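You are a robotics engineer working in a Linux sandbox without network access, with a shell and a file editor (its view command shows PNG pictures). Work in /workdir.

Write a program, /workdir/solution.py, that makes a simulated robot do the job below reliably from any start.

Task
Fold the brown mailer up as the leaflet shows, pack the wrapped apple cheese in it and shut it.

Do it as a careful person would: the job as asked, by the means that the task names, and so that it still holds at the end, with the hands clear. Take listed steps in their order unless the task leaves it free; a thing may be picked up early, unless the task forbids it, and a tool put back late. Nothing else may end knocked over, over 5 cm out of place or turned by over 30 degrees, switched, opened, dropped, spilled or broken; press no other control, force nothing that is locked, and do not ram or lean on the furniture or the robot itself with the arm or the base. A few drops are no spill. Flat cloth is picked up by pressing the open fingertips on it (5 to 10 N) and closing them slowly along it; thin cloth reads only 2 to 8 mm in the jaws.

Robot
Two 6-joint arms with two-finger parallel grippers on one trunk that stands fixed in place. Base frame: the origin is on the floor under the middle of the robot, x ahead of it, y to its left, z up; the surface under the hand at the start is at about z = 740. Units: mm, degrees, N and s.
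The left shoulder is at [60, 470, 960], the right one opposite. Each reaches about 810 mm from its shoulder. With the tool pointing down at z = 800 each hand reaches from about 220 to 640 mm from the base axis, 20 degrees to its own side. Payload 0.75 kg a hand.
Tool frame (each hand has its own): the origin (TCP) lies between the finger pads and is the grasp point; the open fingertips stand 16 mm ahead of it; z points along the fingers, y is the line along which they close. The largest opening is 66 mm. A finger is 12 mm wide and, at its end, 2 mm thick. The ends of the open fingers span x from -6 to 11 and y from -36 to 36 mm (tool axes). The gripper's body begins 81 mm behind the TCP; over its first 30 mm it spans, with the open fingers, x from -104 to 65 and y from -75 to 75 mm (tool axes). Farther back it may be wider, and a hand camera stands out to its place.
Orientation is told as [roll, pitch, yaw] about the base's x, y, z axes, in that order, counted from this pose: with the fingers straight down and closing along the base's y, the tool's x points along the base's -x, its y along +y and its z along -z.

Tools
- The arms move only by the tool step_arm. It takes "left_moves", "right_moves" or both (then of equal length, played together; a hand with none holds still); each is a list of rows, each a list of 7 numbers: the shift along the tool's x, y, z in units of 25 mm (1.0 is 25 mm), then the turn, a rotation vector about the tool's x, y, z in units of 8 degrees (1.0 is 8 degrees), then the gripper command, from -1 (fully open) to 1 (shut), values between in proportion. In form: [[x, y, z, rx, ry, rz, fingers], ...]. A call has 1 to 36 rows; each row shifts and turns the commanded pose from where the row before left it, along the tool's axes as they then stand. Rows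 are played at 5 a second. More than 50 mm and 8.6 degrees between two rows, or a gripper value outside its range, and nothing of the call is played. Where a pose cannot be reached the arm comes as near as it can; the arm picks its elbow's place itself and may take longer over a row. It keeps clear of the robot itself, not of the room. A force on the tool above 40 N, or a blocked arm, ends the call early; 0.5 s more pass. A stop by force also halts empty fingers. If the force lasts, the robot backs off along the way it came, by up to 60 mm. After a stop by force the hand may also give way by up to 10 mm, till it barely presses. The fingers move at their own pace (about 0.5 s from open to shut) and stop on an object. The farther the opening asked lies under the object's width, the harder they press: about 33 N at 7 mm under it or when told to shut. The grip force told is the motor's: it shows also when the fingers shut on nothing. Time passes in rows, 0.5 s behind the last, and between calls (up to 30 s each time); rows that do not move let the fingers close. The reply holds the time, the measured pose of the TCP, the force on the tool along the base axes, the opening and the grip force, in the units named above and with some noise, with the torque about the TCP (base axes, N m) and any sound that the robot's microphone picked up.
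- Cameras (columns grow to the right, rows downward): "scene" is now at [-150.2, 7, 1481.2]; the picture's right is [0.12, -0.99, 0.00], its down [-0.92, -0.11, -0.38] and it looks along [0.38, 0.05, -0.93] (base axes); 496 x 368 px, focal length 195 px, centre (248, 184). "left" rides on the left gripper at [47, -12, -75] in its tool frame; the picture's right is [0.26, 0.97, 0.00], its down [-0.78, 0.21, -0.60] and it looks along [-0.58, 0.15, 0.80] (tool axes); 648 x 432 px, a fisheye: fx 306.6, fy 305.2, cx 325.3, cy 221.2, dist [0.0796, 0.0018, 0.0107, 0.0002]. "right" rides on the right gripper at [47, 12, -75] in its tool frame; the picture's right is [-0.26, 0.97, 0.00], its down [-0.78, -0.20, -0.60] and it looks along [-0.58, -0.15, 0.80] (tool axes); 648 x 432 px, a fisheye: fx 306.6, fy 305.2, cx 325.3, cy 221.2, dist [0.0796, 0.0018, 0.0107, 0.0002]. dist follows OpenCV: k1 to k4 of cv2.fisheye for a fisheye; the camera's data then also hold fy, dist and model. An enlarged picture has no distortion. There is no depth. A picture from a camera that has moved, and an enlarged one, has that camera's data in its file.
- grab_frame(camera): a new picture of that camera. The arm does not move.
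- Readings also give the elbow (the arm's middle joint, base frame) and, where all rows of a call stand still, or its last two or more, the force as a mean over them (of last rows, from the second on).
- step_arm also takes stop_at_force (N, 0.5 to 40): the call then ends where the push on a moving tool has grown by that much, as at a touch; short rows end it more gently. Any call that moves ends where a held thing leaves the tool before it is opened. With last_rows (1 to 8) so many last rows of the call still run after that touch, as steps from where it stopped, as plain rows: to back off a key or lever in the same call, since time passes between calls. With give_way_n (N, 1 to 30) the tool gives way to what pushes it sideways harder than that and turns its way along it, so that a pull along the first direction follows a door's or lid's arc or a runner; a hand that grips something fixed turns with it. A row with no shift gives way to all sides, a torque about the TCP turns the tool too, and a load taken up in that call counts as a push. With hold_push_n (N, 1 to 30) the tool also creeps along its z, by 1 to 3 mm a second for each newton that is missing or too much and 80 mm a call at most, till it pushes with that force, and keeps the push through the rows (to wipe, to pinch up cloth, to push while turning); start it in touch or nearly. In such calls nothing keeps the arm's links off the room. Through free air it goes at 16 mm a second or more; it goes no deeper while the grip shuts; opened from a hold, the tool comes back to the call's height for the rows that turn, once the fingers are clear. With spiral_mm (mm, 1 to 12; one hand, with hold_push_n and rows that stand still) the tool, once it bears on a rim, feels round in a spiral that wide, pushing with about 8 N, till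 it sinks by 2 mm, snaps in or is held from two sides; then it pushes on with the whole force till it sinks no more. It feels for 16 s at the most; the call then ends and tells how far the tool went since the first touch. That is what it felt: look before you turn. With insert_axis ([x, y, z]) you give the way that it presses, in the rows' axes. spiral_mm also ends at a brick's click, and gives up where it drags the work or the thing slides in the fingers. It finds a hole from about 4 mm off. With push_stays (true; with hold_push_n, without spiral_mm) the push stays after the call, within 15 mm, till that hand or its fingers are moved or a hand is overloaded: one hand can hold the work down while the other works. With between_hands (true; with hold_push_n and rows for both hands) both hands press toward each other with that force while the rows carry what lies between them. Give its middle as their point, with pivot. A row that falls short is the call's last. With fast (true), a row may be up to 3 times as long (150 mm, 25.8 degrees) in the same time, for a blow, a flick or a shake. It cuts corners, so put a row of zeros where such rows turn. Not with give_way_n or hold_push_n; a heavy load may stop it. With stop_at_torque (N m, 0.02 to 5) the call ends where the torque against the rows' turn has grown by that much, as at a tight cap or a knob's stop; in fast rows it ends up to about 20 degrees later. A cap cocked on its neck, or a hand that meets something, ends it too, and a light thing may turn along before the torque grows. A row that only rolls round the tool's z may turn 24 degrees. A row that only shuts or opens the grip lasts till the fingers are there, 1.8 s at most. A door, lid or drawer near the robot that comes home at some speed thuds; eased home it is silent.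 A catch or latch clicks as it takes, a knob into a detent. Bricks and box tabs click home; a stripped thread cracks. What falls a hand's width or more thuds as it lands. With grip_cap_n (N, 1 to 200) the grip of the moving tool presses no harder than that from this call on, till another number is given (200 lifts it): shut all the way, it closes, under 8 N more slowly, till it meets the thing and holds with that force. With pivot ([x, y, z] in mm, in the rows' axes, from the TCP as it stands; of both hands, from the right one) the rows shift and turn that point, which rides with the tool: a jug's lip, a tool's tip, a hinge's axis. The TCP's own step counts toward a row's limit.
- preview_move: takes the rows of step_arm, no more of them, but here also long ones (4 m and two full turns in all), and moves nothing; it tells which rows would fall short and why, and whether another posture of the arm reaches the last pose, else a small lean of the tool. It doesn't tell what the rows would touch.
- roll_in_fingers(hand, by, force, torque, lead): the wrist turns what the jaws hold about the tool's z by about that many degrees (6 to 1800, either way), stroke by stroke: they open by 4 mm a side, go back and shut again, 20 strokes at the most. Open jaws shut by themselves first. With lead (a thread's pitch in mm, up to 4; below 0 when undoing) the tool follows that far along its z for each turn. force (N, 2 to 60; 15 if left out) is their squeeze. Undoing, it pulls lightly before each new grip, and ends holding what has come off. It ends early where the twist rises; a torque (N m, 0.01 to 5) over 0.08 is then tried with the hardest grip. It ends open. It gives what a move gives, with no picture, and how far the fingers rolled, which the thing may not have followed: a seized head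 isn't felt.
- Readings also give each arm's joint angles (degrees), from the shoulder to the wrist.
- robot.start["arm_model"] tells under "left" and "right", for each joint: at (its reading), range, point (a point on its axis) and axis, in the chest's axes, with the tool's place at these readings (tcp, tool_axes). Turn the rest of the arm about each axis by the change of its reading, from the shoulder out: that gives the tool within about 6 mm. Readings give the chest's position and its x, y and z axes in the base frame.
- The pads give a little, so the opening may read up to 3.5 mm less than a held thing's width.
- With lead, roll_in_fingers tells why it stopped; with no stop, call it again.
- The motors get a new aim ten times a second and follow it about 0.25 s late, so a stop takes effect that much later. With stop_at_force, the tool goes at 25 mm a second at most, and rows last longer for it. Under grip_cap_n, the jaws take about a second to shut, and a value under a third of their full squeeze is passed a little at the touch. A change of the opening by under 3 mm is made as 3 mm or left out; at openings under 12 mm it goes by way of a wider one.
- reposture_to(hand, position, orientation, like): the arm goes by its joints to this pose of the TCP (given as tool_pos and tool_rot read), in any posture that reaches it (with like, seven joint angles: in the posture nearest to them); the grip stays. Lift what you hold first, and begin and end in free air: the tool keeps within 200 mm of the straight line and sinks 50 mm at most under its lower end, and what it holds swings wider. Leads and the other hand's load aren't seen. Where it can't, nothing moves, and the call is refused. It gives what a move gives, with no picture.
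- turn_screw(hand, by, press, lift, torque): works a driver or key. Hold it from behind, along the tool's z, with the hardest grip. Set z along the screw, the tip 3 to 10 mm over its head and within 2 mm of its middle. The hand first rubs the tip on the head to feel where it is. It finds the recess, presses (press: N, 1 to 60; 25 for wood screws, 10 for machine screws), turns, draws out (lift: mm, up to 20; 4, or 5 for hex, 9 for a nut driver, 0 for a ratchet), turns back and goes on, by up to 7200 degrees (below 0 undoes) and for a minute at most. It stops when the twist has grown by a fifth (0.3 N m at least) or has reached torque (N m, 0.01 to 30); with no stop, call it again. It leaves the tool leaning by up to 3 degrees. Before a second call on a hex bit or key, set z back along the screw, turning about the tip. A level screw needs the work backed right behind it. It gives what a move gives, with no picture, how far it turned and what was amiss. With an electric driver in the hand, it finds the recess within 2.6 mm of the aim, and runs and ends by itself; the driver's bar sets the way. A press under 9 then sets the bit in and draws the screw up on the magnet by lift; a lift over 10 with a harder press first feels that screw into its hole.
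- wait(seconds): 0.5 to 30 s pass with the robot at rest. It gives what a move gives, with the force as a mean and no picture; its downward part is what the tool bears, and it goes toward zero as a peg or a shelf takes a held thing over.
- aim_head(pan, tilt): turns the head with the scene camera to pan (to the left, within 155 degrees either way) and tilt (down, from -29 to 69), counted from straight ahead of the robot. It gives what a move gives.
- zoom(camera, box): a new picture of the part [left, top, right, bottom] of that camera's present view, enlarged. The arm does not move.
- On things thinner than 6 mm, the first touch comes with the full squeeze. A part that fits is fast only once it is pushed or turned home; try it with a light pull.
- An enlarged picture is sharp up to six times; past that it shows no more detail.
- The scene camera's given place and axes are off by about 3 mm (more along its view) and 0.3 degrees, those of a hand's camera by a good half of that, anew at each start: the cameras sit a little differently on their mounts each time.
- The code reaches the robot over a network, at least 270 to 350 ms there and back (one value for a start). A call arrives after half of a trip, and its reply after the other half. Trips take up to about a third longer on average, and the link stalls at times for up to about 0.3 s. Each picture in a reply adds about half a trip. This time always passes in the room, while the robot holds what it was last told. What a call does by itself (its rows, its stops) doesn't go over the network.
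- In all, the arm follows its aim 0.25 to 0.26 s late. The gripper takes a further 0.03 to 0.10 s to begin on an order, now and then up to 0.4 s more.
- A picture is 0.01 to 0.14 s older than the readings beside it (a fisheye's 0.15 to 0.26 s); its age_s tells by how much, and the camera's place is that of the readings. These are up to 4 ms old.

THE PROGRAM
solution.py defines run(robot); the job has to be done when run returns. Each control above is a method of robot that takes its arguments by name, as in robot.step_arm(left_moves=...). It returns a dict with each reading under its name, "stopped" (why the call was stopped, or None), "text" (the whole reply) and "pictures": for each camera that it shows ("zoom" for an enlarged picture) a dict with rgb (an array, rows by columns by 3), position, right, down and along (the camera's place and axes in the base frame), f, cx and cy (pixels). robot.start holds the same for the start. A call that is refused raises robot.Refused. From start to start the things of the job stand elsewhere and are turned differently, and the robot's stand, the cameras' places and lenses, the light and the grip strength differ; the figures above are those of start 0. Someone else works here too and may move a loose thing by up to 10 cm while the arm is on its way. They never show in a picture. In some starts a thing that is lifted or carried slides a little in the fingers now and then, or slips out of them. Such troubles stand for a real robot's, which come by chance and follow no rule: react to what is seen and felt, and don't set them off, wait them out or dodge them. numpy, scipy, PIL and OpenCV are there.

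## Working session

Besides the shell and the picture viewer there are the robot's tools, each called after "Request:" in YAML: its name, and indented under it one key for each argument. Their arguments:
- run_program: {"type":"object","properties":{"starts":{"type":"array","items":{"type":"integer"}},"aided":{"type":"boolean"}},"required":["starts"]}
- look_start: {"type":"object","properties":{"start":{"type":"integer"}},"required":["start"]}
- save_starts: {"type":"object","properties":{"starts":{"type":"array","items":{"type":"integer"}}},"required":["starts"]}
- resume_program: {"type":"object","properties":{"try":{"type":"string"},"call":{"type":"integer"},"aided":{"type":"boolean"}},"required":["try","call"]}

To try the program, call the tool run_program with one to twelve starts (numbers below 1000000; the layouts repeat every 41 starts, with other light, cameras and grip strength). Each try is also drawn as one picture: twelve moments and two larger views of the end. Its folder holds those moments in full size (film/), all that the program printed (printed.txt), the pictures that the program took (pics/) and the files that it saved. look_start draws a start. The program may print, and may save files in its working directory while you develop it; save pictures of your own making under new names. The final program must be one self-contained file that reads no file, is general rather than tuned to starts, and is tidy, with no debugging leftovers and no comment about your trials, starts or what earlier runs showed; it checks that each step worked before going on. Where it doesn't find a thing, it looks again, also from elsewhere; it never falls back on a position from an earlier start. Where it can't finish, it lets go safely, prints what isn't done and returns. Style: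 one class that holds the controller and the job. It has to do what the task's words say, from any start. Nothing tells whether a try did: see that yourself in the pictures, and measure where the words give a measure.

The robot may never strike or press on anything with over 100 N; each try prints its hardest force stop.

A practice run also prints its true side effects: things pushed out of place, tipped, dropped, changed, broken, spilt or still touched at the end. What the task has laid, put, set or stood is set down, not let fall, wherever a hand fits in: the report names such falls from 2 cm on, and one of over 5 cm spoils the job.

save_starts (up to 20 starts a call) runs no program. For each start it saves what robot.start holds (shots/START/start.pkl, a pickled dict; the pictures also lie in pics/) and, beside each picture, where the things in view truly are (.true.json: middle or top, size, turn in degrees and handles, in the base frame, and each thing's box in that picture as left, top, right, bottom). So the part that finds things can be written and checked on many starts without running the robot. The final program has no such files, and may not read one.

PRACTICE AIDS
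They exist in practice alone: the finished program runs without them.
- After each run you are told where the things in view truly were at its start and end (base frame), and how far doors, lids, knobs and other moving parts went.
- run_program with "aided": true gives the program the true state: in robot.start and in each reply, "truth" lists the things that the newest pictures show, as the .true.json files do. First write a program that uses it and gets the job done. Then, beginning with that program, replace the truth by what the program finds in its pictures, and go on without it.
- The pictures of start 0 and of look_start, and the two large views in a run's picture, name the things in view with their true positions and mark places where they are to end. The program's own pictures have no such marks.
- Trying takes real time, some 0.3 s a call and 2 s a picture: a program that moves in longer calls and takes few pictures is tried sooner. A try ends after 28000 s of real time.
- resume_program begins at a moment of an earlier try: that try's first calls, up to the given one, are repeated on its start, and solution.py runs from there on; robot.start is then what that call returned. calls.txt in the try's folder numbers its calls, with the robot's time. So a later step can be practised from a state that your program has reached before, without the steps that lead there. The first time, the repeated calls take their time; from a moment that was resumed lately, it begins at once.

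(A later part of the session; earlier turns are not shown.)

```bash
cd /workdir && wc -l core.py && sed -n 1,420p core.py
```

```text
1641 core.py
"""Fold a roll-end mailer, pack the cheese in it and shut it, with two soft-jointed arms."""
import re
from collections import Counter
from contextlib import suppress

import cv2
import numpy as np
from scipy.optimize import least_squares
from scipy.spatial.distance import cdist
from scipy.spatial.transform import Rotation

LEFT, RIGHT = 1, -1
HAND = {LEFT: 'left', RIGHT: 'right'}
TABLE = 740.0                 # height of the table top
HALF = 1.4                    # half the card's thickness
TIP = 16.0                    # from the TCP to the fingertips
OPEN = 66.0                   # largest opening of the fingers
PLACE = ('x', 'y', 'heading')  # the keys that tell where a thing lies on the table


def vec(*values):
    return np.array(values, float)


def turn(x, y, z):
    """Rotation matrix of a rotation vector in degrees."""
    return cv2.Rodrigues(np.radians(vec(x, y, z)))[0]


def turn_of(matrix):
    """Rotation vector, in degrees, of a rotation matrix."""
    return Rotation.from_matrix(matrix).as_rotvec(degrees=True)


# ---------------------------------------------------------------- the arms

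DOWN = np.diag([-1.0, 1.0, -1.0])
JOINT_AXES = vec((0, 0, 1), (0, 1, 0), (0, 1, 0), (1, 0, 0), (0, 1, 0), (1, 0, 0))
JOINT_STEPS = vec((60, -470, 960), (0, 0, 0), (60, 0, 300), (300, 0, 0), (0, 0, 0), (0, 0, 0))
FLANGE = vec((0, 0, 1), (0, 1, 0), (-1, 0, 0))
WRIST_TO_TCP = 199.8
JOINT_LOW = vec(-170, -100, 8, -170, 4, -170)
JOINT_HIGH = vec(170, 68, 174, 170, 122, 170)
STIFFNESS = np.radians(vec(65, 230, 230, 60, 90, 15))            # N m per degree
CALIBRATION_SPREAD = vec(1, 1, 1, 3, 3, 4, 5, 5, 5, 2, 2, 2)     # joint zeros, shift of the arm, shift of its camera


def mirror(side):
    """Takes what is written for the left hand to the given hand."""
    return np.diag([1.0, side, 1.0])


def to_world(place, point, side=LEFT):
    """A point in the frame of a thing on the table, written for its left side, in the robot's frame."""
    return vec(place['x'], place['y'], TABLE) + point @ mirror(side) @ turn(0, 0, -place['heading'])


def from_world(place, point, side=LEFT):
    """The reverse of to_world."""
    return (point - vec(place['x'], place['y'], TABLE)) @ turn(0, 0, place['heading']) @ mirror(side)


def distance(place, other):
    return np.hypot(place['x'] - other['x'], place['y'] - other['y'])


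def displaced(place, change):
    """A thing on the table after a change of its x, y and heading."""
    return {**place, **{name: place[name] + step for name, step in zip(PLACE, change)}}


def aim(azimuth, dip, roll=0, lean=0):
    """Tool axes pointing to azimuth, dip below level, rolled about z, then leant about the closing line."""
    return turn(0, 0, azimuth) @ turn(0, dip - 90, 0) @ DOWN @ turn(0, 0, roll) @ turn(0, lean, 0)


def arm_chain(side, joints):
    """TCP, tool axes, and the origin and axis of each joint."""
    point, axes, origins, hinges = np.zeros(3), np.eye(3), [], []
    rotations = Rotation.from_rotvec(JOINT_AXES * (joints - vec(0, 0, 90, 0, 0, 0))[:, None], degrees=True)
    for step, axis, rotation in zip(JOINT_STEPS, JOINT_AXES, rotations.as_matrix()):
        point = point + axes @ step
        origins.append(point)
        hinges.append(axes @ axis)
        axes = axes @ rotation
    flip = mirror(-side)
    return (flip @ (point + axes[:, 0] * WRIST_TO_TCP), flip @ axes @ FLANGE @ flip,
            origins @ flip, -side * (hinges @ flip))


def arm_joints(side, point, axes):
    """Joint angles for a tool pose, or None where the arm does not reach it."""
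    flip = mirror(-side)
    axes = flip @ axes @ flip
    wrist = flip @ point - axes[:, 2] * WRIST_TO_TCP - JOINT_STEPS[0]
    upper, fore = np.linalg.norm(JOINT_STEPS[2]), JOINT_STEPS[3, 0]
    cosine = (wrist @ wrist - upper ** 2 - fore ** 2) / (2 * upper * fore)
    if abs(cosine) > 1:
        return None
    bend, crook = np.arccos(cosine), np.arctan2(JOINT_STEPS[2, 0], JOINT_STEPS[2, 2])
    lift = np.arctan2(np.hypot(*wrist[:2]), wrist[2]) - np.arctan2(fore * np.sin(bend), upper + fore * cosine)
    first = np.degrees([np.arctan2(wrist[1], wrist[0]), lift - crook, bend + crook])
    rest = (turn(0, 0, first[0]) @ turn(0, first[1] + first[2] - 90, 0)).T @ axes @ FLANGE.T
    joints = np.r_[first, np.degrees([np.arctan2(rest[1, 0], -rest[2, 0]), np.arccos(np.clip(rest[0, 0], -1, 1)),
                                      np.arctan2(rest[0, 1], rest[0, 2])])]
    return joints if (joints > JOINT_LOW).all() and (joints < JOINT_HIGH).all() else None


def servo_lead(side, joints, sense, force):
    """How far the joints' aim must lead them against sag, friction and a force exerted by the fingertips."""
    point, axes, origins, hinges = arm_chain(side, joints)

    def torque(at, load):
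        return np.cross(hinges, at - origins) @ load / 1000

    weight = (torque(origins[2], vec(0, 0, 9.8)) * (np.arange(6) < 2) + torque(origins[3], vec(0, 0, 2.9))
              + torque(point + axes @ vec(-10, 0, -110), vec(0, 0, 8.8)))
    friction = vec(0.3, 0.1 * abs(weight[1]), 0.62, 0.25, 0.3, 0.4)
    return (weight * vec(0, 0.15, 0.16, 0.4, 0.4, 0) + friction * sense
            + torque(point + axes[:, 2] * TIP, force) / STIFFNESS)


def lowest_corner(point, axes, opening):
    """Height over the table of the gripper's lowest corner: fingertip, knuckle, rail or camera."""
    corners = vec((6, opening / 2, TIP), (27, opening / 2 + 31, -56), (18, 75, -77))
    corners = np.r_[corners, corners * (-1, 1, 1), vec((-104, 22, -81), (65, 21, -68))]
    return (point + np.r_[corners, corners * (1, -1, 1)] @ axes.T)[:, 2].min() - TABLE


def approach(goal, offset=0):
    """A waypoint off a goal, to be reached by the joints."""
    return {**goal, 'point': goal['point'] + offset, 'free': True}


def row_between(start, end):
    """The row of step_arm that leads from one commanded pose and opening to the next."""
    shift, twist = (end[0] - start[0]) @ start[1], turn_of(start[1].T @ end[1])
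    return [*(shift / 25).tolist(), *(twist / 8).tolist(), float(np.clip(1 - 2 * end[2] / OPEN, -1, 1))]


# ---------------------------------------------------------------- the blank
# Mailer frame: origin under the middle of the base, x toward the lid, y to the left.

def cut_blank():
    """For each panel: its parent, a point and the axis of its crease, and its outline in the flat blank."""
    def whole(half):
        return half + [(x, -y) for x, y in half[::-1]]

    panels = {
        'base': (None, (0, 0, 0), (0, 0, 1), whole([(-61.5, 98.2), (61.5, 98.2)])),
        'front': ('base', (-61.5, 0, 0), (0, 1, 0),
                  whole([(-113.5, 1), (-116.5, 8), (-124.5, 11.5), (-124.5, 95), (-61.5, 95)])),
        'back': ('base', (61.5, 0, 0), (0, -1, 0), whole([(61.5, 95), (124.4, 95)])),
        'lid': ('back', (124.4, 0, 0), (0, -1, 0), whole([(124.4, 87), (244.1, 87)])),
        'tuck': ('lid', (244.1, 0, 0), (0, -1, 0),
                 whole([(244.1, 82.5), (284, 82.5), (293, 80), (299.6, 73.5), (302, 64.5)]))}
    ear = [(65, 95), (65, 148), (68.5, 152), (107, 152), (120, 128), (122, 95)]
    flaps = [
        ('front ear', 'front', [(-x, y) for x, y in ear]),
        ('back ear', 'back', ear),
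        ('outer', 'base', [(-63, 98.2), (-63, 161.4), (63, 161.4), (63, 98.2)]),
        ('top', '{} outer', [(-58.5, 161.4), (-58.5, 168.1), (58.5, 168.1), (58.5, 161.4)]),
        ('inner', '{} top', [(-58.5, 168.1), (-56, 229), (-45, 229), (-43, 232), (-22, 232), (-20, 229), (20, 229),
                             (22, 232), (43, 232), (45, 229), (56, 229), (58.5, 168.1)]),
        ('wing', 'lid', [(126.4, 87), (128.4, 95), (133.4, 105), (141.3, 115), (152.5, 125), (178.5, 141),
                         (219.5, 141), (238, 87)])]
    for side, hand in HAND.items():
        for name, parent, outline in flaps:
            panels[f'{hand} {name}'] = (parent.format(hand), (0, side * outline[0][1], 0), (side, 0, 0),
                                        [(x, side * y) for x, y in outline])
    return panels


def trace_blank():
    """Points along all panel edges with their outward normals and panels, and a stencil of each panel."""
    points, normals, owners, stencils = [], [], [], []
    for index, (_, _, _, outline) in enumerate(BLANK.values()):
        outline = vec(*outline)
        if cv2.contourArea(outline.astype('f4'), True) < 0:
            outline = outline[::-1]
        stencil = np.zeros(STENCIL_SIZE, np.uint8)
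        cv2.fillPoly(stencil, [np.round((outline + STENCIL_ORIGIN)[:, ::-1] * 32).astype('i4')], 1, shift=4)
        stencils.append(stencil)
        for start, end in zip(outline, np.roll(outline, -1, 0)):
            length = np.linalg.norm(end - start)
            count = int(length / 5)
            for share in (np.arange(count) + 0.5) / max(count, 1):
                points.append([*(start + share * (end - start)), 0])
                normals.append(np.cross([*(end - start), 0], (0, 0, 1)) / length)
                owners.append(index)
    return vec(*points), vec(*normals), np.array(owners), stencils


def stencil_cells(points):
    """Indices of the stencils' cells that lie under these points of the flat blank."""
    return tuple(np.clip(np.round((points + STENCIL_ORIGIN) * 2), 0, vec(*STENCIL_SIZE) - 1).astype(int).T)


BLANK = cut_blank()
PANELS = list(BLANK)
PARENTS = [PANELS.index(panel[0] or 'base') for panel in BLANK.values()]
STENCIL_ORIGIN, STENCIL_SIZE = vec(140, 250), (920, 1000)       # two cells to the millimetre
EDGE_POINTS, EDGE_NORMALS, EDGE_PANELS, STENCILS = trace_blank()
EDGE_IS_CUT = sum(STENCILS)[stencil_cells((EDGE_POINTS + EDGE_NORMALS * 1.2)[:, :2])] == 0
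EDGE_IS_HINGE = np.array([not np.cross(point - BLANK[PANELS[index]][1], BLANK[PANELS[index]][2]).any()
                          for point, index in zip(EDGE_POINTS, EDGE_PANELS)])
OUTLINES = [np.linspace(corners, np.roll(corners, -1, 0), 3, endpoint=False, axis=1).reshape(-1, 3)
            for corners in (vec(*((x, y, 0) for x, y in panel[3])) for panel in BLANK.values())]


def panel_frames(mailer):
    """Axes and origins that take each panel from the flat blank to where it is; mailer holds place and angles."""
    axes, origins = [], []
    for name, (parent, point, axis, _) in BLANK.items():
        if parent is None:
            axes.append(turn(0, 0, mailer['heading']))
            origins.append(vec(mailer['x'], mailer['y'], TABLE + HALF))
        else:
            above, fold = PANELS.index(parent), turn(*vec(*axis) * mailer.get(name, 0))
            axes.append(axes[above] @ fold)
            origins.append(origins[above] + axes[above] @ (point - fold @ point))
    return vec(*axes), vec(*origins)


def panel_frame(panel, angles):
    """Axes and origin that take one panel from the flat blank to its place in the mailer frame."""
    axes, origins = panel_frames({**angles, 'x': 0, 'y': 0, 'heading': 0})
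    return axes[PANELS.index(panel)], origins[PANELS.index(panel)] - vec(0, 0, TABLE)


def spot(panel, point, angles):
    """Where a point of the flat blank (its z counted from the card's middle) gets to in the mailer frame."""
    axes, origin = panel_frame(panel, angles)
    return axes @ point + origin


def first_hits(frames, eye, targets):
    """For rays from the eye through the targets: the first panel met (-1 for none) and how far before the target."""
    rays = targets - eye
    nearest, met = np.full(len(rays), np.inf), np.full(len(rays), -1)
    for index, (axes, origin) in enumerate(zip(*frames)):
        start, way = (eye - origin) @ axes, rays @ axes
        share = -start[2] / np.where(abs(way[:, 2]) < 1e-9, 1e-9, way[:, 2])
        on_card = STENCILS[index][stencil_cells(start[:2] + share[:, None] * way[:, :2])] > 0
        hit = (share > 0) & (share < nearest) & on_card
        nearest[hit], met[hit] = share[hit], index
    return met, (1 - nearest) * np.linalg.norm(rays, axis=1)


def panel_edges(frames, eye, depth=HALF):
    """The edge points as seen from the eye (on the rim that bounds the card), their normals and tangents."""
    axes, origins = frames[0][EDGE_PANELS], frames[1][EDGE_PANELS]
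    points = np.einsum('nij,nj->ni', axes, EDGE_POINTS) + origins
    normals, faces = np.einsum('nij,nj->ni', axes, EDGE_NORMALS), axes[:, :, 2]
    rim = -np.sign(((points - eye) * faces).sum(1) * ((points - eye) * normals).sum(1))
    return points + depth * rim[:, None] * faces, normals, np.cross(faces, normals)


# ---------------------------------------------------------------- pictures

def make_view(picture):
    """A picture's camera, its colours with the cast taken out by the green table, and masks of card, wrap and table."""
    rgb = cv2.GaussianBlur(np.asarray(picture['rgb'], 'f4'), (0, 0), 0.8) + 4
    red, green, blue = rgb.transpose(2, 0, 1)
    light, redness, yellowness = rgb.mean(2), (red - green) / (red + green), (green - blue) / (green + blue)
    greenish = (redness < -0.02) & (yellowness > 0) & (light > 60)
    if greenish.mean() > 0.02:
        redness -= np.clip(np.median(redness[greenish]) + 0.07, -0.03, 0.03)
    table = (redness < -0.033) & (yellowness > -0.02)
    bright = np.median(light[table]) if table.any() else 128
    return {'eye': vec(*picture['position']), 'axes': vec(picture['right'], picture['down'], picture['along']).T,
            'focus': vec(picture['f'], picture.get('fy') or picture['f']), 'centre': vec(picture['cx'], picture['cy']),
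            'fisheye': picture.get('dist'), 'light': light, 'lit': light > 0.6 * bright, 'brown': redness + yellowness,
            'table': (table & (light > 0.3 * bright)).astype('f4'),
            'card': ((redness > 0.03) & (yellowness > 0.05)).astype('f4'), 'card cue': redness,
            'wrap': ((redness > -0.033) & (rgb.max(2) > 0.7 * bright)).astype('f4'),
            'wrap cue': redness + 0.08 * np.log(light)}


def shifted(view, about, change):
    """The view with its camera shifted by change[:3] and turned by change[3:] about a point."""
    rotation = turn(*change[3:])
    return {**view, 'eye': about + change[:3] + rotation @ (view['eye'] - about), 'axes': rotation @ view['axes']}


def project(view, points):
    """The pixels at which a view shows these points."""
    local = (points - view['eye']) @ view['axes']
    if view['fisheye'] is None:
        scale = 1 / np.maximum(local[..., 2], 1e-3)
    else:
        radius = np.maximum(np.hypot(local[..., 0], local[..., 1]), 1e-9)
        angle = np.arctan2(radius, local[..., 2])
        scale = angle * np.polyval([*view['fisheye'][::-1], 1], angle ** 2) / radius
    return local[..., :2] * scale[..., None] * view['focus'] + view['centre']


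def sample(image, pixels):
    """The image's values at these pixels, zero outside it."""
    if not pixels.size:
        return np.zeros(pixels.shape[:-1] + image.shape[2:])
    grid = np.clip(pixels.reshape(-1, pixels.shape[-2], 2), -9, 9999).astype('f4')
    values = cv2.remap(image, grid, None, cv2.INTER_LINEAR, borderMode=cv2.BORDER_CONSTANT, borderValue=0)
    return values.reshape(pixels.shape[:-1] + image.shape[2:])


def across(view, points, normals, tangents):
    """Pixels of edge points and the picture's unit directions that lead outward across the edge."""
    pixels = project(view, points)
    outward = (project(view, points + tangents * 0.2) - pixels)[:, ::-1] * (1, -1)
    outward *= np.sign(((project(view, points + normals * 0.2) - pixels) * outward).sum(1))[:, None]
    return pixels, outward / (np.linalg.norm(outward, axis=1)[:, None] + 1e-9)


def find_rims(view, inside, pixels, outward, span):
    """Across each edge point: how far off the thing ends and the table begins, and whether it was found."""
    steps = np.arange(-span - 4, span + 4.1, 0.5)
    lines = pixels[:, None] + steps[None, :, None] * outward[:, None]
    thing, table, cue = (sample(view[name], lines) for name in (inside, 'table', inside + ' cue'))
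    strength = np.minimum(thing[:, :-16], table[:, 16:]) * (cue[:, 6:-10] - cue[:, 10:-6])
    best = (strength * np.exp(-0.5 * (steps[8:-8] / span) ** 2)).argmax(1)
    return steps[8:-8][best], strength[np.arange(len(best)), best] > 0.025


def fit_edges(pixels_of, measure, spread, spans, start=None):
    """Fits parameters, held near zero by their spread, so that modelled edges fall on the picture's edges.

    Returns them, their information matrix, and how many edge points agree and were found.
    """
    values = np.zeros(len(spread)) if start is None else vec(*start)
    prior = np.diag(1 / np.square(spread))
    for span in spans:
        chosen, outward, offsets = measure(values, span)
        pixels = pixels_of(values)[chosen]
        slopes = np.stack([((pixels_of(values + 0.01 * unit)[chosen] - pixels) * outward).sum(1) / 0.01
                           for unit in np.eye(len(values))], 1)
        step, noise = np.zeros(len(values)), max(span / 5, 0.8)
        for _ in range(6):
            weights = 0.25 / (noise ** 2 + (offsets - slopes @ step) ** 2)
            information = slopes.T @ (slopes * weights[:, None]) + prior
            step = np.linalg.solve(information, slopes.T @ (weights * offsets) - prior @ values)
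        values = values + step
    return values, information, int((abs(offsets - slopes @ step) < 1.5).sum()), len(offsets)


def fit_camera(view, mailer, about, spread, span):
    """The shift and turn of a camera that lay the mailer's outline on its picture."""
    frames = panel_frames(mailer)
    points, normals, tangents = panel_edges(frames, view['eye'])
    free = first_hits(frames, view['eye'], points + 3 * normals)[0] < 0
    points, normals, tangents = points[free], normals[free], tangents[free]

    def pixels_of(change):
        return project(shifted(view, about, change), points)

    def measure(change, reach):
        pixels, outward = across(shifted(view, about, change), points, normals, tangents)
        offsets, found = find_rims(view, 'card', pixels, outward, reach)
        return found, outward[found], offsets[found]

    spans = [max(round(span * share), 4) for share in (1, 1, 0.8, 0.6, 0.4, 0.25, 0.15, 0.1, 0, 0)]
    return fit_edges(pixels_of, measure, spread, spans)


FOLD_RANGES = {'front': (0, 130), 'back': (0, 130), 'lid': (-4, 96), 'tuck': (-4, 100), 'front ear': (-60, 110),
               'back ear': (-60, 110), 'outer': (0, 96), 'top': (0, 96), 'inner': (0, 104), 'wing': (-10, 100)}
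FOLDS = {name: FOLD_RANGES[name.removeprefix('left ').removeprefix('right ')] for name in PANELS[1:]}
USUAL_FOLDS = [dict(zip(names, angles)) for names, stages in (
    (('back', 'lid', 'tuck', 'left wing', 'right wing'),
     ((0, 0, 0, 0, 0), (41, 0, 0, 0, 0), (85, 0, 0, 0, 0), (88, 12, 0, 45, 45), (89, 32, 0, 86, 86),
      (90, 37, 48, 87, 87), (90, 55, 60, 87, 87), (91, 78, 43, 88, 88), (91, 91, 89, 89, 89))),
    (('front', 'left front ear', 'right front ear'), ((0, 0, 0), (20, 0, 0), (75, -10, -10), (90, -25, -30))),
    *((('front', f'{hand} front ear', f'{hand} back ear'), ((85, 86, 90),)) for hand in HAND.values()),
    *(((f'{hand} outer', f'{hand} top', f'{hand} inner'),
       ((0, 0, 0), (0, 0, 19), (44, 0, 20), (32, 55, 18), (51, 53, 62), (90, 81, 99))) for hand in HAND.values()))
    for angles in stages]
AREA_WEIGHT, PRIOR_WEIGHT = 0.08, 7


def make_judge(view):
    """A function that tells how well a state of the mailer explains a picture, by its area and by its cut edges."""
    brown = view['brown'] / np.median(view['brown'][view['card'] > 0])
    area = view['card'] * (brown > 0.65) - np.maximum(view['table'], view['lit'] & (brown < 0.5))
    clear = cv2.erode(cv2.dilate(abs(area), np.ones((7, 7))), np.ones((15, 15)))
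    cues = np.log(view['light']), 2.5 * view['card cue']
    slopes = np.stack([np.stack(np.gradient(cue)[::-1], -1) for cue in cues])
    products = cv2.GaussianBlur(np.einsum('kijm,kijn->ijmn', slopes, slopes).reshape(*area.shape, 4), (0, 0), 1.1)
    products /= max(0.03 ** 2, 7 * np.median(products[..., 0][area > 0]))

    def judge(mailer, with_edges=True):
        frames, covered = panel_frames(mailer), np.zeros(area.shape, np.uint8)
        for outline, axes, origin in zip(OUTLINES, *frames):
            for face in (HALF, -HALF):
                corners = project(view, (outline + (0, 0, face)) @ axes.T + origin)
                cv2.fillPoly(covered, [np.round(corners * 16).astype('i4')], 1, shift=4)
        score = cv2.mean(area, covered)[0] * cv2.countNonZero(covered) * AREA_WEIGHT
        if view['fisheye'] is not None:
            return 2 * score
        if with_edges:
            outside = ((view['eye'] - frames[1]) * frames[0][:, :, 2]).sum(1) < 0
            ridge = (outside != outside[PARENTS]) | outside & (vec(*(mailer.get(name, 0) for name in PANELS)) > 60)
            sharp = EDGE_IS_CUT | EDGE_IS_HINGE & ridge[EDGE_PANELS]
            points, _, tangents = (values[sharp] for values in panel_edges(frames, view['eye'], 0))
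            pixels = project(view, points)
            seen = (first_hits(frames, view['eye'], points)[1] < 4) & (sample(clear, pixels) > 0.5)
            pixels, along = pixels[seen], project(view, points[seen] + tangents[seen]) - pixels[seen]
            length = np.linalg.norm(along, axis=1) + 1e-6
            outward = along[:, ::-1] * (1, -1) / length[:, None]
            contrast = np.einsum('nm,nmk,nk->n', outward, sample(products, pixels).reshape(-1, 2, 2), outward)
            crowd = np.maximum(np.exp(-cdist(pixels, pixels, 'sqeuclidean') / 14) @ length / 1.35, 1)
            score += length / crowd @ np.clip(np.log(contrast + 1e-6), -2.5, 2)
        return score

    return judge


def recognise(views, before, free):
    """The state of the mailer that best explains the pictures; folds that are hidden or not free stay as before."""
    judges, before = [make_judge(view) for view in views], {**dict.fromkeys(FOLDS, 0.0), **before}
    state = dict(before)
```

```bash
cd /workdir && sed -n 420,860p core.py
```

```text
    state = dict(before)

    def merit(option, with_edges):
        changed = [name for name in FOLDS if option[name] != before[name]]
        if not all(FOLDS[name][0] - 1 < option[name] < FOLDS[name][1] + 1 for name in changed):
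            return -np.inf
        return sum(judge(option, with_edges) for judge in judges) - PRIOR_WEIGHT * sum(
            min(np.sqrt(abs(option[name] - before[name]) / 10), 2) for name in changed)

    def improve(changes, with_edges=True):
        options = [state] + [{**state, **{name: change[name] for name in change if name in free or name in PLACE}}
                             for change in changes]
        best = np.argmax([merit(option, with_edges) for option in options])
        state.update(options[best])
        return best > 0

    def improve_place(steps, with_edges):
        for step in steps:
            while improve([{name: state[name] + sign * step * unit} for name, unit in zip(PLACE, (1, 1, 0.4))
                           for sign in (1, -1)], with_edges):
                pass

    for _ in range(2):
        while improve(USUAL_FOLDS, False):
            pass
        improve_place((24, 8, 3), False)
    for step in (6, 4):
        improve_place((3, 1), True)
        while improve(USUAL_FOLDS):
            pass
        for name in free:
            improve([{name: angle} for angle in np.arange(*FOLDS[name], step)])
        for name in reversed(free):
            parent = BLANK[name][0]
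            while improve([{name: state[name] + change} for change in (1.5, -1.5)] + [
                    {parent: state[parent] + change, name: state[name] - change * ratio}
                    for change in (1.5, -1.5, step, -step) for ratio in (1, 1.5, 2.5) if parent != 'base']):
                pass
    return state


def refine(view, mailer):
    """Fits the mailer's place and angles finely to its outline on the table; also tells how many edge points agree."""
    names, frames = list(mailer), panel_frames(mailer)
    points, normals, _ = panel_edges(frames, view['eye'])
    free = first_hits(frames, view['eye'], points + 3 * normals)[0] < 0

    def changed(change):
        return {name: mailer[name] + step for name, step in zip(names, change)}

    def edges(change):
        return [values[free] for values in panel_edges(panel_frames(changed(change)), view['eye'])]

    def measure(change, reach):
        pixels, outward = across(view, *edges(change))
        offsets, found = find_rims(view, 'card', pixels, outward, reach)
        return found, outward[found], offsets[found]

    change, _, agree, _ = fit_edges(lambda change: project(view, edges(change)[0]), measure,
                                    [4 if name in PLACE else 1.5 for name in names], (5, 4, 4))
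    return changed(change), agree / free.sum()


MAP_CELL = 4.0
MAP_X, MAP_Y = np.meshgrid(np.arange(-100, 1100, MAP_CELL), np.arange(-800, 900, MAP_CELL), indexing='ij')


def table_map(view, mask, height=0):
    """One of the view's masks as seen from straight above."""
    return sample(view[mask], project(view, np.stack([MAP_X, MAP_Y, np.full_like(MAP_X, TABLE + height)], -1)))


def match_shape(evidence, outlines, headings, allowed):
    """Where in the allowed cells a flat shape with table all round it matches a map best, and how well (1 at best)."""
    reach, best = int((max(np.linalg.norm(outline, axis=1).max() for outline in outlines) + 25) / MAP_CELL), (None, -1)
    for heading in headings:
        shape = np.zeros((2 * reach + 1,) * 2, np.uint8)
        for outline in outlines:
            corners = outline @ turn(0, 0, heading)[:2, :2].T / MAP_CELL + reach
            cv2.fillPoly(shape, [np.round(corners[:, ::-1]).astype('i4')], 1)
        border = cv2.dilate(shape, np.ones((11, 11), np.uint8)) - shape
        pattern = (shape / shape.sum() - border / border.sum()).astype('f4') / 2
        score = cv2.filter2D(evidence, -1, pattern, borderType=cv2.BORDER_CONSTANT) * allowed
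        cell = np.unravel_index(score.argmax(), score.shape)
        if score[cell] > best[1]:
            best = {'x': MAP_X[cell], 'y': MAP_Y[cell], 'heading': float(heading)}, score[cell]
    return best


def match_blank(view):
    """The rough place of the flat blank, and how well it matches there."""
    outlines = [vec(*panel[3]) for panel in BLANK.values()]
    return match_shape(table_map(view, 'card') - table_map(view, 'table'), outlines, range(-180, 180, 4),
                       (MAP_X > 120) & (MAP_X < 650))


CHEESE = vec(120, 55, 32)
CHEESE_ROUNDING = 0.6         # how far its rounded edges lie inside a sharp block's


def match_cheese(view, mailer, near=None):
    """The rough place of the cheese, outside the mailer and perhaps near a place, and how well it matches."""
    outline = vec((1, 1), (1, -1), (-1, -1), (-1, 1)) * (CHEESE[:2] + 8) / 2
    evidence = table_map(view, 'wrap', CHEESE[2] / 2) - table_map(view, 'table', CHEESE[2] / 2)
    cells = np.stack([MAP_X.ravel(), MAP_Y.ravel(), np.full(MAP_X.size, TABLE + CHEESE[2] / 2)], 1)
    evidence[first_hits(panel_frames(mailer), view['eye'], cells)[0].reshape(MAP_X.shape) >= 0] = -0.5
    allowed = (MAP_X > 180) & (MAP_X < 760) & (MAP_Y > -650) & (MAP_Y < 250)
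    if near:
        allowed &= np.hypot(MAP_X - near['x'], MAP_Y - near['y']) < 140
    return match_shape(evidence, [outline], range(-90, 90, 5), allowed)


def shows_cheese_inside(view, mailer):
    """Whether the middle of the box shows wrapping rather than card."""
    points = np.stack(np.meshgrid(np.linspace(-10, 24, 12), np.linspace(-50, 50, 30), CHEESE[2] + 2 * HALF), -1)
    brown = sample(view['brown'], project(view, to_world(mailer, points.reshape(-1, 3))))
    return np.percentile(brown, 35) < 0.7 * np.median(view['brown'][view['card'] > 0])


def fit_cheese(view, cheese, span):
    """Lays the outline of the cheese on its picture; also tells how many edge points agree."""
    eye, points, normals, tangents = from_world(cheese, view['eye']) - vec(0, 0, CHEESE[2] / 2), [], [], []
    for along in range(3):
        first, second = np.delete(np.eye(3), along, 0)
        for one, other in ((first, second), (first, -second), (-first, second), (-first, -second)):
            corner = (one + other) * CHEESE / 2
            if ((eye - corner) @ one > 0) != ((eye - corner) @ other > 0):
                for offset in np.arange(6 - CHEESE[along] / 2, CHEESE[along] / 2 - 5, 3):
                    points.append(corner - CHEESE_ROUNDING * (one + other) + np.eye(3)[along] * offset
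                                  + vec(0, 0, CHEESE[2] / 2))
                    normals.append(one + other)
                    tangents.append(np.eye(3)[along])

    def pixels_of(change):
        return project(view, to_world(displaced(cheese, change), vec(*points)))

    def measure(change, reach):
        place = displaced(cheese, change)
        back = turn(0, 0, -place['heading'])
        pixels, outward = across(view, to_world(place, vec(*points)), normals @ back, tangents @ back)
        offsets, found = find_rims(view, 'wrap', pixels, outward, reach)
        return found, outward[found], offsets[found]

    change, _, agree, _ = fit_edges(pixels_of, measure, vec(15, 15, 8), [span, span, span // 2, 6, 5])
    return displaced(cheese, change), agree


# ---------------------------------------------------------------- the job

ROBOT = {'x': 0.0, 'y': 0.0, 'heading': 0.0}
FLAT_PLACE = {'x': 304.0, 'y': 35.0, 'heading': 0.0}     # where the base lies while the blank is flat
WORK_X = 397.0                # and how far ahead of the arms once the lid is off the table
GAZE = {'pan': 5, 'tilt': 60}
MAILER_SHIFTS = (0, 0, 0), (45, 0, 0), (-45, 0, 0), (0, 45, 0), (0, -45, 0), (0, 0, 18), (0, 0, -18)
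SEARCH_POSES = ((280, 470, 200), -15), ((200, 650, 200), -35), ((330, 250, 260), 25)      # hands and head's pan
STANDBY = (0, 270, 120), aim(-90, 60, -90)
CHEESE_HOLD = 10.0            # height of the fingertips on the cheese
WALL_GRIP, WALL_LEAN = -31.0, -8.0     # where and how leant the fingers work on a side wall, to clear the lid
INSIDE_AXES = aim(-90, 77, 90)
FLAP_SPAN = 59.5              # opening of the fingers from a flap's crease to its edge
CREASE_FORCES = (18, 10), (20, 13), (20, 8)    # press and squeeze to lift a flap with, taken in turn
GENTLE = 6.0                  # squeeze that leaves no dent


class Stopped(Exception):
    """A step was cut short."""


class MailerJob:
    """Controls the two arms and does the job with them."""

    def __init__(self, robot):
        self.robot = robot
        self.readings = robot.start
        self.scene = make_view(robot.start['pictures']['scene'])
        self.scene_error = (np.zeros(3), np.zeros(6))
        self.mailer = self.cheese = None
        self.waiting = self.work_place = None                       # where the cheese waits and the mailer is folded
        self.latched = set()                                        # sides whose tabs have clicked home
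        self.packed = False
        self.clicks = 0                                             # how many clicks have been heard
        self.slack = 1                                              # share of the usual leeway in the mailer's place
        self.attempts = Counter()                                   # how often each step has been begun
        self.repeats = 0                                            # and how often the present one was before
        self.calibration = {side: np.zeros(12) for side in HAND}
        self.sightings = {side: [] for side in HAND}
        self.command = {}                                           # pose that each arm was last told
        self.joints = {}                                            # joint angles that each arm is meant to have
        self.sense = {side: np.zeros(6) for side in HAND}           # which way each joint last turned
        self.trim = {side: np.zeros(6) for side in HAND}
        self.load = {side: np.zeros(3) for side in HAND}
        self.opening = {side: OPEN for side in HAND}

    # ------------------------------------------------------------ readings

    def call(self, tool, **arguments):
        """Uses a tool of the robot, and keeps its readings and what it heard."""
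        try:
            reply = getattr(self.robot, tool)(**arguments)
        except self.robot.Refused as refusal:
            raise Stopped(f'{tool} was refused') from refusal
        self.clicks += ' '.join(re.findall('heard: .*', reply['text'])).count('click')
        if 'left_tool_pos' in reply:
            self.readings = reply
        return reply

    def read(self, side, name):
        return np.array(self.readings[f'{HAND[side]}_{name}'], float)

    def read_pose(self, side):
        """The TCP and the tool axes as the motors read them."""
        rotation = Rotation.from_euler('xyz', self.read(side, 'tool_rot'), degrees=True)
        return self.read(side, 'tool_pos'), rotation.as_matrix() @ DOWN

    def read_joints(self, side):
        return np.delete(self.read(side, 'joint angles'), 2)

    def true_pose(self, side, joints=None, calibration=None):
        """The TCP and the tool axes with the calibration applied."""
        joints = self.read_joints(side) if joints is None else joints
        calibration = self.calibration[side] if calibration is None else calibration
        point, axes = arm_chain(side, joints + calibration[:6])[:2]
        return point + calibration[6:9], axes

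    def joints_for(self, side, point, axes):
        """The joint readings at which a hand truly has this pose."""
        joints = arm_joints(side, point - self.calibration[side][6:9], axes)
        if joints is None:
            raise Stopped(f'the {HAND[side]} hand cannot reach {np.round(point)}')
        return joints - self.calibration[side][:6]

    # ------------------------------------------------------------ motion

    def at(self, side, point, axes, opening=0, finger=0, force=(0, 0, 0), free=False, place=None):
        """A waypoint that puts a fingertip (1 or -1; 0 for between them) at a point of the mailer frame.

        It is written for the left hand; force is what the tip is to exert; free ones are reached by the joints.
        """
        place = place or self.mailer
        frame = turn(0, 0, place['heading']) @ mirror(side)
        tool = frame @ axes @ mirror(side)
        tip = to_world(place, point, side)
        return {'point': tip - tool @ vec(0, side * finger * opening / 2, TIP), 'tip': tip, 'axes': tool,
                'opening': opening, 'force': frame @ force, 'free': free}

    def fingertip(self, side, finger=0, place=None):
        """Where a fingertip truly is, in the mailer frame as written for the left hand."""
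        point, axes = self.true_pose(side)
        tip = point + axes @ vec(0, side * finger * self.read(side, 'width') / 2, TIP)
        return from_world(place or self.mailer, tip, side)

    def plan(self, side, way, pace):
        """Joint angles, opening and force for each row of a way; it sinks slowly near the table and never into it."""
        joints, opening, force, steps = self.joints[side], self.opening[side], self.load[side], []
        for goal in way:
            point, axes = self.true_pose(side, joints)
            end = self.joints_for(side, goal['point'], goal['axes'])
            twist, height = turn_of(axes.T @ goal['axes']), lowest_corner(goal['point'], goal['axes'], goal['opening'])
            if height < min(-6, lowest_corner(point, axes, opening)):
                raise Stopped(f'the {HAND[side]} hand would meet the table')
            count = 1 + int(max(np.linalg.norm(goal['point'] - point) / pace,
                                np.linalg.norm(twist) / min(6.5, pace / 2),
                                np.linalg.norm(goal['force'] - force) / 5,
                                goal['free'] * abs(end - joints).max() / 9,
                                (height < 70) * (point - goal['point'])[2] / 13))
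            for share in np.arange(1, count + 1) / count:
                between = joints + share * (end - joints) if goal['free'] else self.joints_for(
                    side, point + share * (goal['point'] - point), axes @ turn(*share * twist))
                steps.append((between, opening + share * (goal['opening'] - opening),
                              force + share * (goal['force'] - force)))
            joints, opening, force = end, goal['opening'], goal['force']
        return steps

    def poses_for(self, side, joints, opening, force):
        """The commanded poses (mostly one) and openings that take an arm on to these joint angles."""
        self.sense[side] = np.clip(self.sense[side] + (joints - self.joints[side]) / 0.15, -1, 1)
        lead = servo_lead(side, joints, self.sense[side], force) + self.trim[side]
        point, axes = arm_chain(side, joints + lead)[:2]
        last_point, last_axes = self.command[side]
        twist = turn_of(last_axes.T @ axes)
        count = 1 + int(max(np.linalg.norm(point - last_point) / 48, np.linalg.norm(twist) / 8.4))
        self.command[side] = point, axes
        self.joints[side], self.opening[side], self.load[side] = joints, opening, force
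        return [(last_point + share * (point - last_point), last_axes @ turn(*share * twist), opening)
                for share in np.arange(1, count + 1) / count]

    def move(self, ways, pace=25, rest=0, **options):
        """Plays a list of waypoints for each hand named; pace is the length of a row."""
        plans = {side: self.plan(side, way, pace) for side, way in ways.items()}
        for side in ways:
            self.trim[side] = np.zeros(6)
        self.play(plans, rest, **options)

    def play(self, plans, rest=0, carrying=False, **options):
        """Sends the rows. Card that slips off a finger ends a call too, but only a lost load ends the move."""
        poses = {side: [(*self.command[side], self.opening[side])] for side in plans}
        for index in range(max(map(len, plans.values())) + rest):
            for side, steps in plans.items():
                poses[side] += self.poses_for(side, *steps[min(index, len(steps) - 1)])
            total = max(map(len, poses.values())) - 1
            for way in poses.values():
                way += way[-1:] * (total + 1 - len(way))
        done = 0
        while done < total:
            reply = self.call('step_arm', **options, **{
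                HAND[side] + '_moves': [row_between(*pair) for pair in zip(way[done:done + 36], way[done + 1:])]
                for side, way in poses.items()})
            short = re.search(r'out of reach.*?row (\d+).*?short by ([\d.]+) mm', reply['text'])
            slipped = re.search(r'(?:row (\d+).*)?held thing', str(reply['stopped']))
            if not reply['stopped'] and not short:
                done += 36
                continue
            try:
                if not (slipped and not carrying or not reply['stopped'] and float(short[2]) < 2):
                    raise Stopped(reply['stopped'] or 'a pose was out of reach')
                done = min(done + int((slipped or short)[1] or 36), total)
                for side in HAND:
                    self.command_pose(side, *(poses[side][done][:2] if side in poses else self.command[side]))
            except Stopped:
                self.resume_from_readings()
                raise

    def resume_from_readings(self):
        """After a stop the arms are told to stay where they are."""
        for side in HAND:
            self.command[side], self.joints[side] = self.read_pose(side), self.read_joints(side)
            self.load[side], self.trim[side] = np.zeros(3), np.zeros(6)

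    def settle(self, *sides, within=1.5):
        """Trims the command of hands in free air until they stand where they are meant to."""
        for _ in range(3):
            plans = {}
            for side in sides:
                meant, found = self.true_pose(side, self.joints[side])[0], self.true_pose(side)[0]
                if np.linalg.norm(meant - found) > within:
                    miss = self.joints[side] - self.read_joints(side)
                    miss[3::2] = 0
                    self.sense[side] = np.where(abs(miss) > 0.15, np.sign(miss), self.sense[side])
                    self.trim[side] = self.trim[side] + 0.6 * miss
                    plans[side] = [(self.joints[side], self.opening[side], self.load[side])]
            if not plans:
                return
            self.play(plans)

    def command_pose(self, side, point, axes):
        """Commands a pose outright, which after a stop makes the command known again."""
        joints = arm_joints(side, point, axes)
        self.call('reposture_to', hand=HAND[side], position=list(point),
                  orientation=list(Rotation.from_matrix(axes @ DOWN).as_euler('xyz', True)),
                  like=list(np.insert(self.read_joints(side) if joints is None else joints, 2, 0)))

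    def reposture(self, side, point, axes):
        """Takes a hand by its joints to a pose as read."""
        self.command_pose(side, point, axes)
        self.command[side], self.joints[side] = (point, axes), arm_joints(side, point, axes)
        self.load[side], self.trim[side] = np.zeros(3), np.zeros(6)

    # ------------------------------------------------------------ looking

    def zoom(self, point, size):
        """An enlarged scene picture, size millimetres wide, round a point."""
        depth, limit = (point - self.scene['eye']) @ self.scene['axes'][:, 2], vec(*self.scene['light'].shape[::-1])
        half = self.scene['focus'][0] * size / 2 / depth * limit / limit[0]
        middle = np.clip(project(self.scene, point), half, limit - half)
        reply = self.call('zoom', camera='scene', box=[int(value) for value in np.r_[middle - half, middle + half]])
        return shifted(make_view(reply['pictures']['zoom']), *self.scene_error)

    def survey(self):
        """A new picture of the whole table."""
        self.scene = make_view(self.call('grab_frame', camera='scene')['pictures']['scene'])
        return shifted(self.scene, *self.scene_error)

    def find_blank(self, level=False):
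        """Finds the flat blank; with level, it also serves to set the scene camera's height and tilt right."""
        self.mailer, score = match_blank(self.survey())
        view = self.zoom(to_world(self.mailer, (85, 0, 0)), 680)
        about = to_world(self.mailer, (0, 0, 0))
        spread = vec(12, 12, 6, 0.3, 0.3, 4) if level else vec(12, 12, 0.01, 0.001, 0.001, 4)
        change, _, agree, _ = fit_camera(view, self.mailer, about, spread, 14)
        self.mailer = displaced(self.mailer, -change[[0, 1, 5]])
        if level:
            self.scene_error = to_world(self.mailer, (0, 0, 0)), change * vec(0, 0, 1, 1, 1, 0)
        return score > 0.35 and agree > 80

    def see_cheese(self):
        """Looks for the cheese on the table: near where it was last, else anywhere within reach."""
        view = self.survey()
        for near in (self.cheese, None):
            rough, score = match_cheese(view, self.mailer, near)
            if score > 0.5:
                seen, agree = fit_cheese(self.zoom(to_world(rough, (0, 0, 16)), 380), rough, 24)
                if agree > 56:
                    self.cheese = seen
                    return True
        return False

    def see_mailer(self, free, other_views=(), reach=1):
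        """Looks for the mailer round its last place and reads its free folds; gives the picture that showed it."""
        for size in (560, 700):
            view = self.zoom(to_world(self.mailer, vec(30, 0, 50)), size * np.sqrt(reach))
            for shift in MAILER_SHIFTS:
                start = displaced(self.mailer, vec(*shift) * reach)
                seen, agreement = refine(view, recognise([view, *other_views], start, free))
                if agreement > 0.52:
                    self.mailer = seen
                    return view
        return None

    def search(self, name, see):
        """Looks for a thing again and again, with the hands elsewhere and the head turned; gives what see gives."""
        for point, pan in SEARCH_POSES:
            self.move({side: [self.at(side, point, aim(0, 90), OPEN, free=True, place=ROBOT)] for side in HAND},
                      pace=45)
            self.call('aim_head', pan=pan, tilt=GAZE['tilt'] - 5)
            self.survey()
            found = see()
            self.call('aim_head', **GAZE)
            self.survey()
            if found:
                self.move({side: [self.idle(side)] for side in HAND}, pace=45)
                return found
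        raise Stopped(f'the {name} was not found')

    def find_cheese(self):
        return self.see_cheese() or self.search('cheese', self.see_cheese)

    def look(self):
        """Takes stock of the mailer and, until it is packed, of the cheese; the lid is also seen from the side."""
        if self.packed:
            self.stand_by(LEFT)
            self.move({RIGHT: [self.at(RIGHT, (-10, 165, 245), aim(-90, 76), OPEN, free=True)]}, pace=45)
            other_views = [self.hand_view(RIGHT)[0]]
            self.stand_by(RIGHT)
            free = [name for name in FOLDS if 'front' not in name and 'back' not in name]
        else:
            other_views, free = [], [name for name in FOLDS if 'top' not in name or self.attempts['fold_ears', LEFT]]
        view = (self.see_mailer(free, other_views)
                or self.search('mailer', lambda: self.see_mailer(free, other_views, reach=2.2)))
        if self.angle('lid') < 15 and all(map(self.wall_stands, HAND)):
            self.packed = shows_cheese_inside(view, self.mailer)
        if not self.packed:
```

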